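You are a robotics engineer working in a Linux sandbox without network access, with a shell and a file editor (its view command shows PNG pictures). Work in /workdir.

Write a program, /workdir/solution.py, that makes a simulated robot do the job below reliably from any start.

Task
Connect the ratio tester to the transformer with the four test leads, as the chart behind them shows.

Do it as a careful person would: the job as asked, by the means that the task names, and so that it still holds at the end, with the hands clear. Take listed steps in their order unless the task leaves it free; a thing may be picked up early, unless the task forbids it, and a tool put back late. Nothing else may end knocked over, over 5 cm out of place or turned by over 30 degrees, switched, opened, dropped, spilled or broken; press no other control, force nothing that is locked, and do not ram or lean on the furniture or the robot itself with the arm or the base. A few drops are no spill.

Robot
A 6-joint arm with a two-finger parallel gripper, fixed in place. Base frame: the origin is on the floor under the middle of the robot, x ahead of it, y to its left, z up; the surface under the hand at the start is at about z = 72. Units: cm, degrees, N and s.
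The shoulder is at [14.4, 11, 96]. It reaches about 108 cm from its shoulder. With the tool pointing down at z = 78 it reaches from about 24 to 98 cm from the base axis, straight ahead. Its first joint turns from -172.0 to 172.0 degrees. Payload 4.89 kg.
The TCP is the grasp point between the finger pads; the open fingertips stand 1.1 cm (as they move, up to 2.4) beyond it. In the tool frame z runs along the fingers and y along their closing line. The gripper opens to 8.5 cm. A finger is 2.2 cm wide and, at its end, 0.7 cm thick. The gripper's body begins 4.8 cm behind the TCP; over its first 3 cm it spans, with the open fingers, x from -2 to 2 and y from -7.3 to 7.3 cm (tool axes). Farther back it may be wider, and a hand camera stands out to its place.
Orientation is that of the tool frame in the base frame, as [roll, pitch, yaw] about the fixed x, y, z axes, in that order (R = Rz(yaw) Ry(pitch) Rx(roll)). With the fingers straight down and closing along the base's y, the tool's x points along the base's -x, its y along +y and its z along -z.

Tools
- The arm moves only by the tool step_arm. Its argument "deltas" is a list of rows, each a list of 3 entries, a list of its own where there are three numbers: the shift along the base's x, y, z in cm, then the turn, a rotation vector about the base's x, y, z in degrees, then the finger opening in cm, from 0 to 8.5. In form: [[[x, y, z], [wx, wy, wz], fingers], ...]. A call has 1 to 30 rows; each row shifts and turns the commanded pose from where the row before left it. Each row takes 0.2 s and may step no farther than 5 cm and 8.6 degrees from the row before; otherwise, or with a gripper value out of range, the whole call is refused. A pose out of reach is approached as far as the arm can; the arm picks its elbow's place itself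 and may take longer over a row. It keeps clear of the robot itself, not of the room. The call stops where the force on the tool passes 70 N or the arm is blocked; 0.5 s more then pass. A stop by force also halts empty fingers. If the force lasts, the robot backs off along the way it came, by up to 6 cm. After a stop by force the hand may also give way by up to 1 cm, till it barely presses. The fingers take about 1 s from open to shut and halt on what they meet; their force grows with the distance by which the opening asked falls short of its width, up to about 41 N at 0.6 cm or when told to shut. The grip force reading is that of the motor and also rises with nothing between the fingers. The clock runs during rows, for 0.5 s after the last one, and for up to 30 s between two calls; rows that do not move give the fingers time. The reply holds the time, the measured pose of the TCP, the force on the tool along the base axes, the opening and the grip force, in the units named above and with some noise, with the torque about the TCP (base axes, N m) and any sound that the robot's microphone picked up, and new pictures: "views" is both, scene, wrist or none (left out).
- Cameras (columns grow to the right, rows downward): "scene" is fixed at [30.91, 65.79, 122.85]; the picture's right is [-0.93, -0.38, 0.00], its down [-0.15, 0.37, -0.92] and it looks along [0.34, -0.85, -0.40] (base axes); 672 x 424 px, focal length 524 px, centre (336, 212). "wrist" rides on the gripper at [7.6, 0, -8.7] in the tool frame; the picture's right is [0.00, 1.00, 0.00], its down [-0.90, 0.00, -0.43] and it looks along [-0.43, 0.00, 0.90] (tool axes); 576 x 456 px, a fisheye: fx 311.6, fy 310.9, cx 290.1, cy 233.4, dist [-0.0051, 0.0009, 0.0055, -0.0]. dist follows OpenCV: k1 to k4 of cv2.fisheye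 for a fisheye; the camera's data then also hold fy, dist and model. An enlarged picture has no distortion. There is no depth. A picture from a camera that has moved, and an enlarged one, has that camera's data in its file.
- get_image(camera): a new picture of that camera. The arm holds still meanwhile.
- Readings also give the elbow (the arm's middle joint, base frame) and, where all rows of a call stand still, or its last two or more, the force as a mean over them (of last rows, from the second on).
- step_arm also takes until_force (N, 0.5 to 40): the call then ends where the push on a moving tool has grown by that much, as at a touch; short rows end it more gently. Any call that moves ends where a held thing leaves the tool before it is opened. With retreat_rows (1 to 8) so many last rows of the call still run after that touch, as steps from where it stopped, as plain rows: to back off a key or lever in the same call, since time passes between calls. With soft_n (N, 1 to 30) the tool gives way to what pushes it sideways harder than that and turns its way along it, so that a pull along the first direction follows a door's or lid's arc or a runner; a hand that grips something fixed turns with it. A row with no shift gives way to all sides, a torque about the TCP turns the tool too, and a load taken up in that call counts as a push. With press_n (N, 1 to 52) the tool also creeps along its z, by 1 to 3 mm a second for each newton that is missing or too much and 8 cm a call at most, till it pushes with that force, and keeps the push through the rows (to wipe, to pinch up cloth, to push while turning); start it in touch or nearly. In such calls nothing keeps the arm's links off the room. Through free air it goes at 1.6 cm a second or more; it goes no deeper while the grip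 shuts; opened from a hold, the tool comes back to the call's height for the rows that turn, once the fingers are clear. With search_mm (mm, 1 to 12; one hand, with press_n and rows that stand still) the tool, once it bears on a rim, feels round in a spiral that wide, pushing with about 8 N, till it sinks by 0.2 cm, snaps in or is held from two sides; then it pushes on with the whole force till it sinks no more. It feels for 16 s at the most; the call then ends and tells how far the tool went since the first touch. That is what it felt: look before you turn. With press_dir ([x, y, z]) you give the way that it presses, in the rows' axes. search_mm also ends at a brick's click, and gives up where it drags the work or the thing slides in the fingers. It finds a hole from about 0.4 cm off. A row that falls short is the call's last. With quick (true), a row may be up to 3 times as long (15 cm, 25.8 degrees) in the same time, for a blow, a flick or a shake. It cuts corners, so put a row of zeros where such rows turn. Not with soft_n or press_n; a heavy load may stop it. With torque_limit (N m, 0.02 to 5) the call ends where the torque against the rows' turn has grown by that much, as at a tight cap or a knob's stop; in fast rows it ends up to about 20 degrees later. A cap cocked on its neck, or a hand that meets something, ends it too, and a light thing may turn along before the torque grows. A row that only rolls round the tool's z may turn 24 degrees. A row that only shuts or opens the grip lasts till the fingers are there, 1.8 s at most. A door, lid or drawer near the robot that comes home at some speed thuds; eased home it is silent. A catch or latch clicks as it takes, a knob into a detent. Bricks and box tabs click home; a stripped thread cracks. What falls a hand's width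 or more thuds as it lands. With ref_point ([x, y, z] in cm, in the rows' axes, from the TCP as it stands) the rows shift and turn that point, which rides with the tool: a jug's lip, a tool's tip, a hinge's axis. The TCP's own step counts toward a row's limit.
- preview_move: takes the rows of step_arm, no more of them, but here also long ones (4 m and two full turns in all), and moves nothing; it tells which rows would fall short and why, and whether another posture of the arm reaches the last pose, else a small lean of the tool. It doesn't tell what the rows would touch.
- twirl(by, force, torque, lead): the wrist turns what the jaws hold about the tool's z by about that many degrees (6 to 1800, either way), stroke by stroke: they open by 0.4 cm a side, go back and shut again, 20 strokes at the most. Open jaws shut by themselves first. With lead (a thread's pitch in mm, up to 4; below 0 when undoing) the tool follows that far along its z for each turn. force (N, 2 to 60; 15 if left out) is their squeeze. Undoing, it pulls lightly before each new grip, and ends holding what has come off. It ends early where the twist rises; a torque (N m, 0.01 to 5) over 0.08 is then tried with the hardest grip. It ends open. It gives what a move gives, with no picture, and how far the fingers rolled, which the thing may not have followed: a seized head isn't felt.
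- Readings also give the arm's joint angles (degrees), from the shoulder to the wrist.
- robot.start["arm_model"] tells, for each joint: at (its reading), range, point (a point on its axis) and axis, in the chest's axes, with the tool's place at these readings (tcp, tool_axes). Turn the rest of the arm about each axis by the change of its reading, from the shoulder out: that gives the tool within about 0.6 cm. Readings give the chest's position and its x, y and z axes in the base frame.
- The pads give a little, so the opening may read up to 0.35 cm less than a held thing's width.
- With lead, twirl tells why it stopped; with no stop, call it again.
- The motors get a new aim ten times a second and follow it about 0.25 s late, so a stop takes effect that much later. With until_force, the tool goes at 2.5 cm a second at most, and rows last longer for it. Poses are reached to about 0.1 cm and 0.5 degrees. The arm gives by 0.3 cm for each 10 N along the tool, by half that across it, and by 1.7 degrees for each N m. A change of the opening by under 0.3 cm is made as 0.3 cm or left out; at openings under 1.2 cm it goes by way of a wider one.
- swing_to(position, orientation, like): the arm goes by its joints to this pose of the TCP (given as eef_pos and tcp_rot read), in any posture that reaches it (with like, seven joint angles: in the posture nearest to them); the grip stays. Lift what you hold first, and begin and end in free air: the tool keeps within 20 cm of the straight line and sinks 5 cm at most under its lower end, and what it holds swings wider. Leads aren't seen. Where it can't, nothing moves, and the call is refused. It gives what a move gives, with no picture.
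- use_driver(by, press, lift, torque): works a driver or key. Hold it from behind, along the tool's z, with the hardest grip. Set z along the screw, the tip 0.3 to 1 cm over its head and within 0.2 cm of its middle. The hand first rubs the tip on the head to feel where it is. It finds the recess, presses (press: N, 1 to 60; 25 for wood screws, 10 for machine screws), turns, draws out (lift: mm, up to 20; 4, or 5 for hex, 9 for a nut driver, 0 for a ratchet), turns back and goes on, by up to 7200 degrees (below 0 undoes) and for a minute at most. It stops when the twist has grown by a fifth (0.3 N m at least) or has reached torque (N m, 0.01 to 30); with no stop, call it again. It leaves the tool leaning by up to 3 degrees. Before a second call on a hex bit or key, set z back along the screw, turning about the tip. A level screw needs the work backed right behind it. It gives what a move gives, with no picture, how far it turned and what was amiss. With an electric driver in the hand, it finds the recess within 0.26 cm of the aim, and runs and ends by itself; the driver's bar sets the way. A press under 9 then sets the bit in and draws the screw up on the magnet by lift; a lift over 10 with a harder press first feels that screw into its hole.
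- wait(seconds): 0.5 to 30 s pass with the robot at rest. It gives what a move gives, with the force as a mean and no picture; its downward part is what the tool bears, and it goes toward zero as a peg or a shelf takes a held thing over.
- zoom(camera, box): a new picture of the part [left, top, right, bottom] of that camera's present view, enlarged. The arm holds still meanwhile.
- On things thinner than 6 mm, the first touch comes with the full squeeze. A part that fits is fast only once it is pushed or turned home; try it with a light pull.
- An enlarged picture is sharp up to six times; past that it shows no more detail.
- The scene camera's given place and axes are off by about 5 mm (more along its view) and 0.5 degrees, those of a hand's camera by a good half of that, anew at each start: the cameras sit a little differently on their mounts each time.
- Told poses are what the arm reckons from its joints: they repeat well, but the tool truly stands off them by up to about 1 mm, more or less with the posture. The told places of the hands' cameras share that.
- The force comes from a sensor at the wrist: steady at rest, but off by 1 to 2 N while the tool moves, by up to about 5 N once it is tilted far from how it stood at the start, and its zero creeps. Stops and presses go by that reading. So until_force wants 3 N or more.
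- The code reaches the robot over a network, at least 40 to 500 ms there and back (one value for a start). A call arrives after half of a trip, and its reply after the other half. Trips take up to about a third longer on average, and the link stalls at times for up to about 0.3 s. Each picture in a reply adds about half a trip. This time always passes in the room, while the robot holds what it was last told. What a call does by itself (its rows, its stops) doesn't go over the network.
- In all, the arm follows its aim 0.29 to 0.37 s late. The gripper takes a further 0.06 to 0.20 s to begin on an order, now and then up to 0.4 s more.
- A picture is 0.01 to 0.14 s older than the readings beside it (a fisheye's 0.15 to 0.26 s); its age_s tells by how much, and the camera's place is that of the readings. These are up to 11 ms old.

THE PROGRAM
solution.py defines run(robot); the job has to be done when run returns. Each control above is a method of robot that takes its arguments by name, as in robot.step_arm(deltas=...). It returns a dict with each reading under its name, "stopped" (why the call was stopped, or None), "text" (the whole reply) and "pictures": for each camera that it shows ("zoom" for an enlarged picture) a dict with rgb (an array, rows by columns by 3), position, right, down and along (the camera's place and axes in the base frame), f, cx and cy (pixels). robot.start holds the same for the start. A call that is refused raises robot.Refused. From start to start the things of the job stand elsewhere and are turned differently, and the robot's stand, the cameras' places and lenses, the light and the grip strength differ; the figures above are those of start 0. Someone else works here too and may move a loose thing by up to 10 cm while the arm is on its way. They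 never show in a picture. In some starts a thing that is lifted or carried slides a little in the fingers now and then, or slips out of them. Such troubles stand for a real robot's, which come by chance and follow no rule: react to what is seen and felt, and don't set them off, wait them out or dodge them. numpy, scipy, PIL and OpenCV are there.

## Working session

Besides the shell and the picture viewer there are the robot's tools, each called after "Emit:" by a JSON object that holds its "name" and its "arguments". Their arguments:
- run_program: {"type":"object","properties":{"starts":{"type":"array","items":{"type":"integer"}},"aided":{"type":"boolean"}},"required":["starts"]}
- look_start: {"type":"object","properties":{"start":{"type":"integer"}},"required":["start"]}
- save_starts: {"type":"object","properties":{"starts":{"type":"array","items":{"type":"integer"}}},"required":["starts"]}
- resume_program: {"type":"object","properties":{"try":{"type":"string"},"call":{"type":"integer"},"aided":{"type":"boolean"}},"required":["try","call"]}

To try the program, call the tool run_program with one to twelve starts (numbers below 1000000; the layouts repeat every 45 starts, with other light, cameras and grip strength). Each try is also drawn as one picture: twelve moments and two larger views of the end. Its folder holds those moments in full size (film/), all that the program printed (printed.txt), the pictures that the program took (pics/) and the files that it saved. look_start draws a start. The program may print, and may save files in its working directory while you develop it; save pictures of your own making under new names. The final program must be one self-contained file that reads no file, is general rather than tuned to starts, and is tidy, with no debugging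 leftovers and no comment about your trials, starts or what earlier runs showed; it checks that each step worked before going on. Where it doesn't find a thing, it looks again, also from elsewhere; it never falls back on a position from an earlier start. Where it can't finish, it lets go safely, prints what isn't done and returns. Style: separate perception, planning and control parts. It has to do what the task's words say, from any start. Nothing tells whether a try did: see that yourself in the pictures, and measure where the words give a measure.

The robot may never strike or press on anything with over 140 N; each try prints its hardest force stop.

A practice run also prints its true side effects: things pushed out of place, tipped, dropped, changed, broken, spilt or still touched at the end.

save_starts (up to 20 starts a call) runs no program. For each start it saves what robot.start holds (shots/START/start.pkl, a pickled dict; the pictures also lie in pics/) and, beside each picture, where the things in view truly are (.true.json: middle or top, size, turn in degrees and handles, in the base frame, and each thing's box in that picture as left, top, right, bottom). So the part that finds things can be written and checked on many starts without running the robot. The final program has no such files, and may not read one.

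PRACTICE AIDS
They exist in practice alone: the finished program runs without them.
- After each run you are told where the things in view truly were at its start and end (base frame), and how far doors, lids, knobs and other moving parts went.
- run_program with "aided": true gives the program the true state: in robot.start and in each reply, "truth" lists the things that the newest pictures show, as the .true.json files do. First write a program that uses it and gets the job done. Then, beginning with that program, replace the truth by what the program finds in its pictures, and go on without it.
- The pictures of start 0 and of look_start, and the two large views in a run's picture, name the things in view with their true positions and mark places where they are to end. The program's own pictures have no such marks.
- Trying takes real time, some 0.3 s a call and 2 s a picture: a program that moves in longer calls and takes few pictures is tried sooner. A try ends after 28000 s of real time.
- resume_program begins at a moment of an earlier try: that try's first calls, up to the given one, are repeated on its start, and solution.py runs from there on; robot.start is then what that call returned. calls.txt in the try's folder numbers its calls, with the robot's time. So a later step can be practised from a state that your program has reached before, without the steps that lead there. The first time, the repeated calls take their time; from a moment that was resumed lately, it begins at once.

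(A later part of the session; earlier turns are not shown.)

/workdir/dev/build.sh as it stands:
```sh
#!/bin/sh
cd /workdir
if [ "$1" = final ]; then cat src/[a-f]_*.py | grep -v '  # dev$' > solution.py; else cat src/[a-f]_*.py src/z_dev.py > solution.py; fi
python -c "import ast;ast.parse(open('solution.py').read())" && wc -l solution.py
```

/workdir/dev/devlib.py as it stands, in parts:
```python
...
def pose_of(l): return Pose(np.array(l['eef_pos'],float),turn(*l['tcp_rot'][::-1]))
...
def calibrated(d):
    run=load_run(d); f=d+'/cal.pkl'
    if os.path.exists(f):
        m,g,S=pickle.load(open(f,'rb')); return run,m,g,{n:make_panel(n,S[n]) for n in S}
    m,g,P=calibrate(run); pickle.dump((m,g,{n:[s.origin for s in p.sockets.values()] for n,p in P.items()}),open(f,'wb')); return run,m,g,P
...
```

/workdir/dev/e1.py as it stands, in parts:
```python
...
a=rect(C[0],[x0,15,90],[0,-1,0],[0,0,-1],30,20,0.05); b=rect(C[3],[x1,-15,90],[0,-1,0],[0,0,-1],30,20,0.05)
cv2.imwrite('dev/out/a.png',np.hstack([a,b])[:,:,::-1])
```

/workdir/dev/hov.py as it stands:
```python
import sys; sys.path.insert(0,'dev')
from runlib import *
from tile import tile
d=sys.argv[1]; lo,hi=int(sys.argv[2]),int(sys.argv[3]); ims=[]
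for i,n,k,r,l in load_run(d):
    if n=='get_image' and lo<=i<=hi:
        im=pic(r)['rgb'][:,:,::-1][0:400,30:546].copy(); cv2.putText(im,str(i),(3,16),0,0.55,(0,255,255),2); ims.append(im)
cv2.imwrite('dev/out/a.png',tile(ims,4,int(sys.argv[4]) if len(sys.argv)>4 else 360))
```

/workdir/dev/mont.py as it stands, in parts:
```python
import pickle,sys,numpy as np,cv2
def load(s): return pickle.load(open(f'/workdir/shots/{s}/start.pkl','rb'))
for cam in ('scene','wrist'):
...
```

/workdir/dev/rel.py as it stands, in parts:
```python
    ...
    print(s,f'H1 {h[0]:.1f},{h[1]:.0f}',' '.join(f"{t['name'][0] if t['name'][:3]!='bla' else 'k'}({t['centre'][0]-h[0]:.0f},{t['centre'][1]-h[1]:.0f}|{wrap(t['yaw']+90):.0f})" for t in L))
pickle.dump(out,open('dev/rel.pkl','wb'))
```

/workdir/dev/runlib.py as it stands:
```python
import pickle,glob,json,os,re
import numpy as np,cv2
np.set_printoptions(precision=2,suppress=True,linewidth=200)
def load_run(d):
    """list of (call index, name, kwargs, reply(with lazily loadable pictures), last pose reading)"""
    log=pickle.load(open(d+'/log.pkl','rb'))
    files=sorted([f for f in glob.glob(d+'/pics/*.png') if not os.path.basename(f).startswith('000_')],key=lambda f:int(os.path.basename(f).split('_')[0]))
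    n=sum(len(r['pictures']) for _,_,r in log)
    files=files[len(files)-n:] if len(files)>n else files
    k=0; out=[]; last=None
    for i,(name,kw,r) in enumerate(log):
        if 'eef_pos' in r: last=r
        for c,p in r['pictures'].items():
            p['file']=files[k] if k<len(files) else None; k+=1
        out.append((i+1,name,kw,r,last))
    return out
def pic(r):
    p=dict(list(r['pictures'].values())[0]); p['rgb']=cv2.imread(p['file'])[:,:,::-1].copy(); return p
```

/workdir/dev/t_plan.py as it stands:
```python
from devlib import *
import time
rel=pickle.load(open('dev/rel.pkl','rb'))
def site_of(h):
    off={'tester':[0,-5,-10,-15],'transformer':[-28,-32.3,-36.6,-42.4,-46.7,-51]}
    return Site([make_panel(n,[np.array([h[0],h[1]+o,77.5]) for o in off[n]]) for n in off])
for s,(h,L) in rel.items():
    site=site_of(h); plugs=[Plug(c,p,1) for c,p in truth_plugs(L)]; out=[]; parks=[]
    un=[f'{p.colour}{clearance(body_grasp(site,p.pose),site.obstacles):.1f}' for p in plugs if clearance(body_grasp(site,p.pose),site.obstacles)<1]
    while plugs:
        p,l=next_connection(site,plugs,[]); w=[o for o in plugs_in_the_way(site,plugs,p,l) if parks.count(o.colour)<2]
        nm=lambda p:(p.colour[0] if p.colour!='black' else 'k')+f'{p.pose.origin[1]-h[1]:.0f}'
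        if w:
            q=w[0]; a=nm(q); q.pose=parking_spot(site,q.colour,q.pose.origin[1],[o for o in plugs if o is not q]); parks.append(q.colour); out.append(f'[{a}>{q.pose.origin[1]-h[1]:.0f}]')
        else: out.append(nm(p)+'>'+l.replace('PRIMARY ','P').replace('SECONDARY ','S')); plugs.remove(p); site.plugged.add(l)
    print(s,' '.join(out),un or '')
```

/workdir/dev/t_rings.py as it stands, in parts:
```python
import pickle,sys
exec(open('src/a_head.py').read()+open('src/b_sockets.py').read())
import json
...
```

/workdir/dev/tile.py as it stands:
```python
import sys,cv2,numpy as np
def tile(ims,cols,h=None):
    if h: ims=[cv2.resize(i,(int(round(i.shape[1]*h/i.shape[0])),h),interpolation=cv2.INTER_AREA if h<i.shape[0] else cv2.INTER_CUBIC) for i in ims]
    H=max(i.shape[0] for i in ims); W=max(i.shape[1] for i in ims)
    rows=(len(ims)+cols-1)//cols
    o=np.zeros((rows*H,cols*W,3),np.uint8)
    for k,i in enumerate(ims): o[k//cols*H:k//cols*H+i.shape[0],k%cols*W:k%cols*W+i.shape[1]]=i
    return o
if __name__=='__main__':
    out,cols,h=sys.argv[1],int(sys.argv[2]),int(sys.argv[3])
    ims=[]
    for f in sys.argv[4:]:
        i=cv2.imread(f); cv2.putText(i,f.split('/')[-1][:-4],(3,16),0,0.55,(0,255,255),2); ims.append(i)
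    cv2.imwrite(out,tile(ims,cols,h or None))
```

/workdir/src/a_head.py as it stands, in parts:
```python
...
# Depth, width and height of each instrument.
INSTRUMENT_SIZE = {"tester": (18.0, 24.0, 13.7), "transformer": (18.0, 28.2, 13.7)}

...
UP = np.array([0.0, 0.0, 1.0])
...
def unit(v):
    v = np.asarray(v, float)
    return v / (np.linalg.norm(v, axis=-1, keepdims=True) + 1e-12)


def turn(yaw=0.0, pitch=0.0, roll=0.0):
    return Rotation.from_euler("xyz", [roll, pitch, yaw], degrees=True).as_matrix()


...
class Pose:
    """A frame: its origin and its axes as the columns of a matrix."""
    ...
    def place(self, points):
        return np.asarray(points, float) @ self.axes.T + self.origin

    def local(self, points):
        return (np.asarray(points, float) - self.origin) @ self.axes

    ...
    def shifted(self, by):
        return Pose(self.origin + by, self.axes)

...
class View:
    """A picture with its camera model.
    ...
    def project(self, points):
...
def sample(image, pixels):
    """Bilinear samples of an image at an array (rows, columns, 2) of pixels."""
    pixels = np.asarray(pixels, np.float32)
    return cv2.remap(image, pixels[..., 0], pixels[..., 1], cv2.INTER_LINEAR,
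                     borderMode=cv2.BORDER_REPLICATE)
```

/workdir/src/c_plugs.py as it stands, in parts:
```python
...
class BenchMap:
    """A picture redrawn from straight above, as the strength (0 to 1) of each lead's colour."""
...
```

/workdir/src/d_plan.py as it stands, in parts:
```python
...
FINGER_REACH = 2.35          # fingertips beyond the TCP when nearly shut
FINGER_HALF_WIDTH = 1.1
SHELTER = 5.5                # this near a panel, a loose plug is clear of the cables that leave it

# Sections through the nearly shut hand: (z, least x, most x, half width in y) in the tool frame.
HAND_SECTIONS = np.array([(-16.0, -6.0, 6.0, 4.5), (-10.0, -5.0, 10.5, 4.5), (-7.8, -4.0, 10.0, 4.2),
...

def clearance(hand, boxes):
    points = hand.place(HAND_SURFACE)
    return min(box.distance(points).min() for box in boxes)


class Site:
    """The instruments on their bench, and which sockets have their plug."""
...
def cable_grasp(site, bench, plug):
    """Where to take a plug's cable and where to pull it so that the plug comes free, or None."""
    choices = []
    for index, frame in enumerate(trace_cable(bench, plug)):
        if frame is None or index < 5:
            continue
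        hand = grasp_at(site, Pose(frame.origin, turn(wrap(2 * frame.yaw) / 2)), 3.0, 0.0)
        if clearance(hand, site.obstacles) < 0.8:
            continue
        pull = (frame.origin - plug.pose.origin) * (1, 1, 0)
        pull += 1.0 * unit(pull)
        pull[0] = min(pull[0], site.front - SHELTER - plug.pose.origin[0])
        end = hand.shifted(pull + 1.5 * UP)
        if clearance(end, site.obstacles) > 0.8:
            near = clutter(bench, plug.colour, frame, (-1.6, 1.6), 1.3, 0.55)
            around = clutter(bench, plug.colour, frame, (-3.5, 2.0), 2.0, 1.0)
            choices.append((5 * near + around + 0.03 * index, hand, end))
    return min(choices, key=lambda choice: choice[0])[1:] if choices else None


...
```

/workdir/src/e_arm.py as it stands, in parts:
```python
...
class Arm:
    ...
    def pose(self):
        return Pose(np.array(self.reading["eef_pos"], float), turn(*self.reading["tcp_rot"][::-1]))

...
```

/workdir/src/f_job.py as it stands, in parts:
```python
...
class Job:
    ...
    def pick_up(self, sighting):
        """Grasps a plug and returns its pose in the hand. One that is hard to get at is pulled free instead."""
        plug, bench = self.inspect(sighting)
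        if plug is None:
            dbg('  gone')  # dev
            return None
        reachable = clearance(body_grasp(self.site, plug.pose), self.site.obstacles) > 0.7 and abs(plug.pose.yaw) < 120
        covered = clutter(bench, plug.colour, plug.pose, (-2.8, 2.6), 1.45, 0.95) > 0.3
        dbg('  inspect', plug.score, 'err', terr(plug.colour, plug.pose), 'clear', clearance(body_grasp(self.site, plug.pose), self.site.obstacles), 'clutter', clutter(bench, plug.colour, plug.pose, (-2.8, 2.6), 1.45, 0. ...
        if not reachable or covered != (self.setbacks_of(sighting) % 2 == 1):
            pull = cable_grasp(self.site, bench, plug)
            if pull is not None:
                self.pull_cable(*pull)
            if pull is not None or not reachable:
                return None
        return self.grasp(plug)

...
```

Emit:
{"name": "run_program", "arguments": {"starts": [1,15], "aided": true}}

```text
start 1: the program ran to its end; ended at 965 s after 575 calls; force stops 0; side effects: rt yellow lead a on the floor; rt yellow lead b on the floor; picture: runs/013_start1/film.png
truly, at the start (base frame, cm): red test lead middle [57.3, -15.2, 72.3]; red plug middle [69.0, -11.5, 72.6], turned -100.0 degrees; red plug middle [67.0, -22.7, 72.7], turned -99.0 degrees; black test lead middle [54.6, -23.3, 72.3]; black plug middle [65.6, -17.9, 72.7], turned -91.0 degrees; black plug middle [65.4, -29.1, 72.6], turned -91.0 degrees; yellow test lead middle [56.8, -45.0, 72.2]; yellow plug middle [66.2, -37.2, 72.6], turned -78.0 degrees; yellow plug middle [68.6, -48.1, 72.6], turned -78.0 degrees; blue test lead middle [52.9, -65.6, 72.2]; blue plug middle [62.3, -57.8, 72.6], turned -78.0 degrees; blue plug middle [64.7, -68.8, 72.6], turned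 -78.0 degrees
truly, at the end (base frame, cm): red test lead middle [62.0, -26.2, 73.9]; red plug middle [72.2, -9.0, 77.5], turned -90.0 degrees; red plug middle [72.2, -45.6, 77.5], turned -90.0 degrees; black test lead middle [61.9, -25.7, 73.7]; black plug middle [72.2, -14.0, 77.5], turned -90.0 degrees; black plug middle [72.2, -37.0, 77.5], turned -90.0 degrees; yellow plug middle [12.0, -40.6, 0.6], turned 95.0 degrees; blue test lead middle [62.6, -33.9, 73.8]; blue plug middle [72.2, -51.4, 77.5], turned -90.0 degrees; blue plug middle [72.2, -24.0, 77.5], turned -90.0 degrees
Not done: no seated plug in X1, SECONDARY 12
events: STEP 16, -> park 1, PULL 9

start 15: the program ran to its end; ended at 668 s after 370 calls; force stops 0; side effects: none; picture: runs/013_start15/film.png
truly, at the start (base frame, cm): red test lead middle [57.1, 12.3, 72.2]; red plug middle [66.3, 20.5, 72.6], turned -75.0 degrees; red plug middle [69.1, 9.6, 72.6], turned -75.0 degrees; black test lead middle [44.4, -15.6, 72.3]; black plug middle [55.1, -9.8, 72.6], turned -89.0 degrees; black plug middle [55.4, -21.0, 72.6], turned -89.0 degrees; yellow test lead middle [34.7, -20.5, 72.1]; yellow plug middle [45.2, -14.3, 72.6], turned -87.0 degrees; yellow plug middle [45.9, -25.5, 72.6], turned -87.0 degrees; blue test lead middle [45.5, -47.3, 72.2]; blue plug middle [57.6, -49.2, 72.6], turned -126.0 degrees; blue plug middle [51.0, -58.2, 72.6], turned -126.0 degrees
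truly, at the end (base frame, cm): red test lead middle [52.2, -18.9, 74.9]; red plug middle [62.2, -35.6, 77.5], turned -90.0 degrees; red plug middle [62.2, 1.0, 77.5], turned -90.0 degrees; black test lead middle [52.0, -15.5, 73.7]; black plug middle [62.2, -4.0, 77.5], turned -90.0 degrees; black plug middle [62.2, -27.0, 77.5], turned -90.0 degrees; yellow test lead middle [53.3, -27.5, 73.8]; yellow plug middle [62.2, -9.0, 77.5], turned -90.0 degrees; yellow plug middle [62.2, -45.7, 77.5], turned -91.0 degrees; blue test lead middle [51.5, -25.7, 74.6]; blue plug middle [62.2, -41.4, 77.5], turned -90.0 degrees; blue plug middle [62.2, -14.0, 77.5], turned -90.0 degrees
All four leads are connected.
events: STEP 11, PULL 3, SEARCH 1
```

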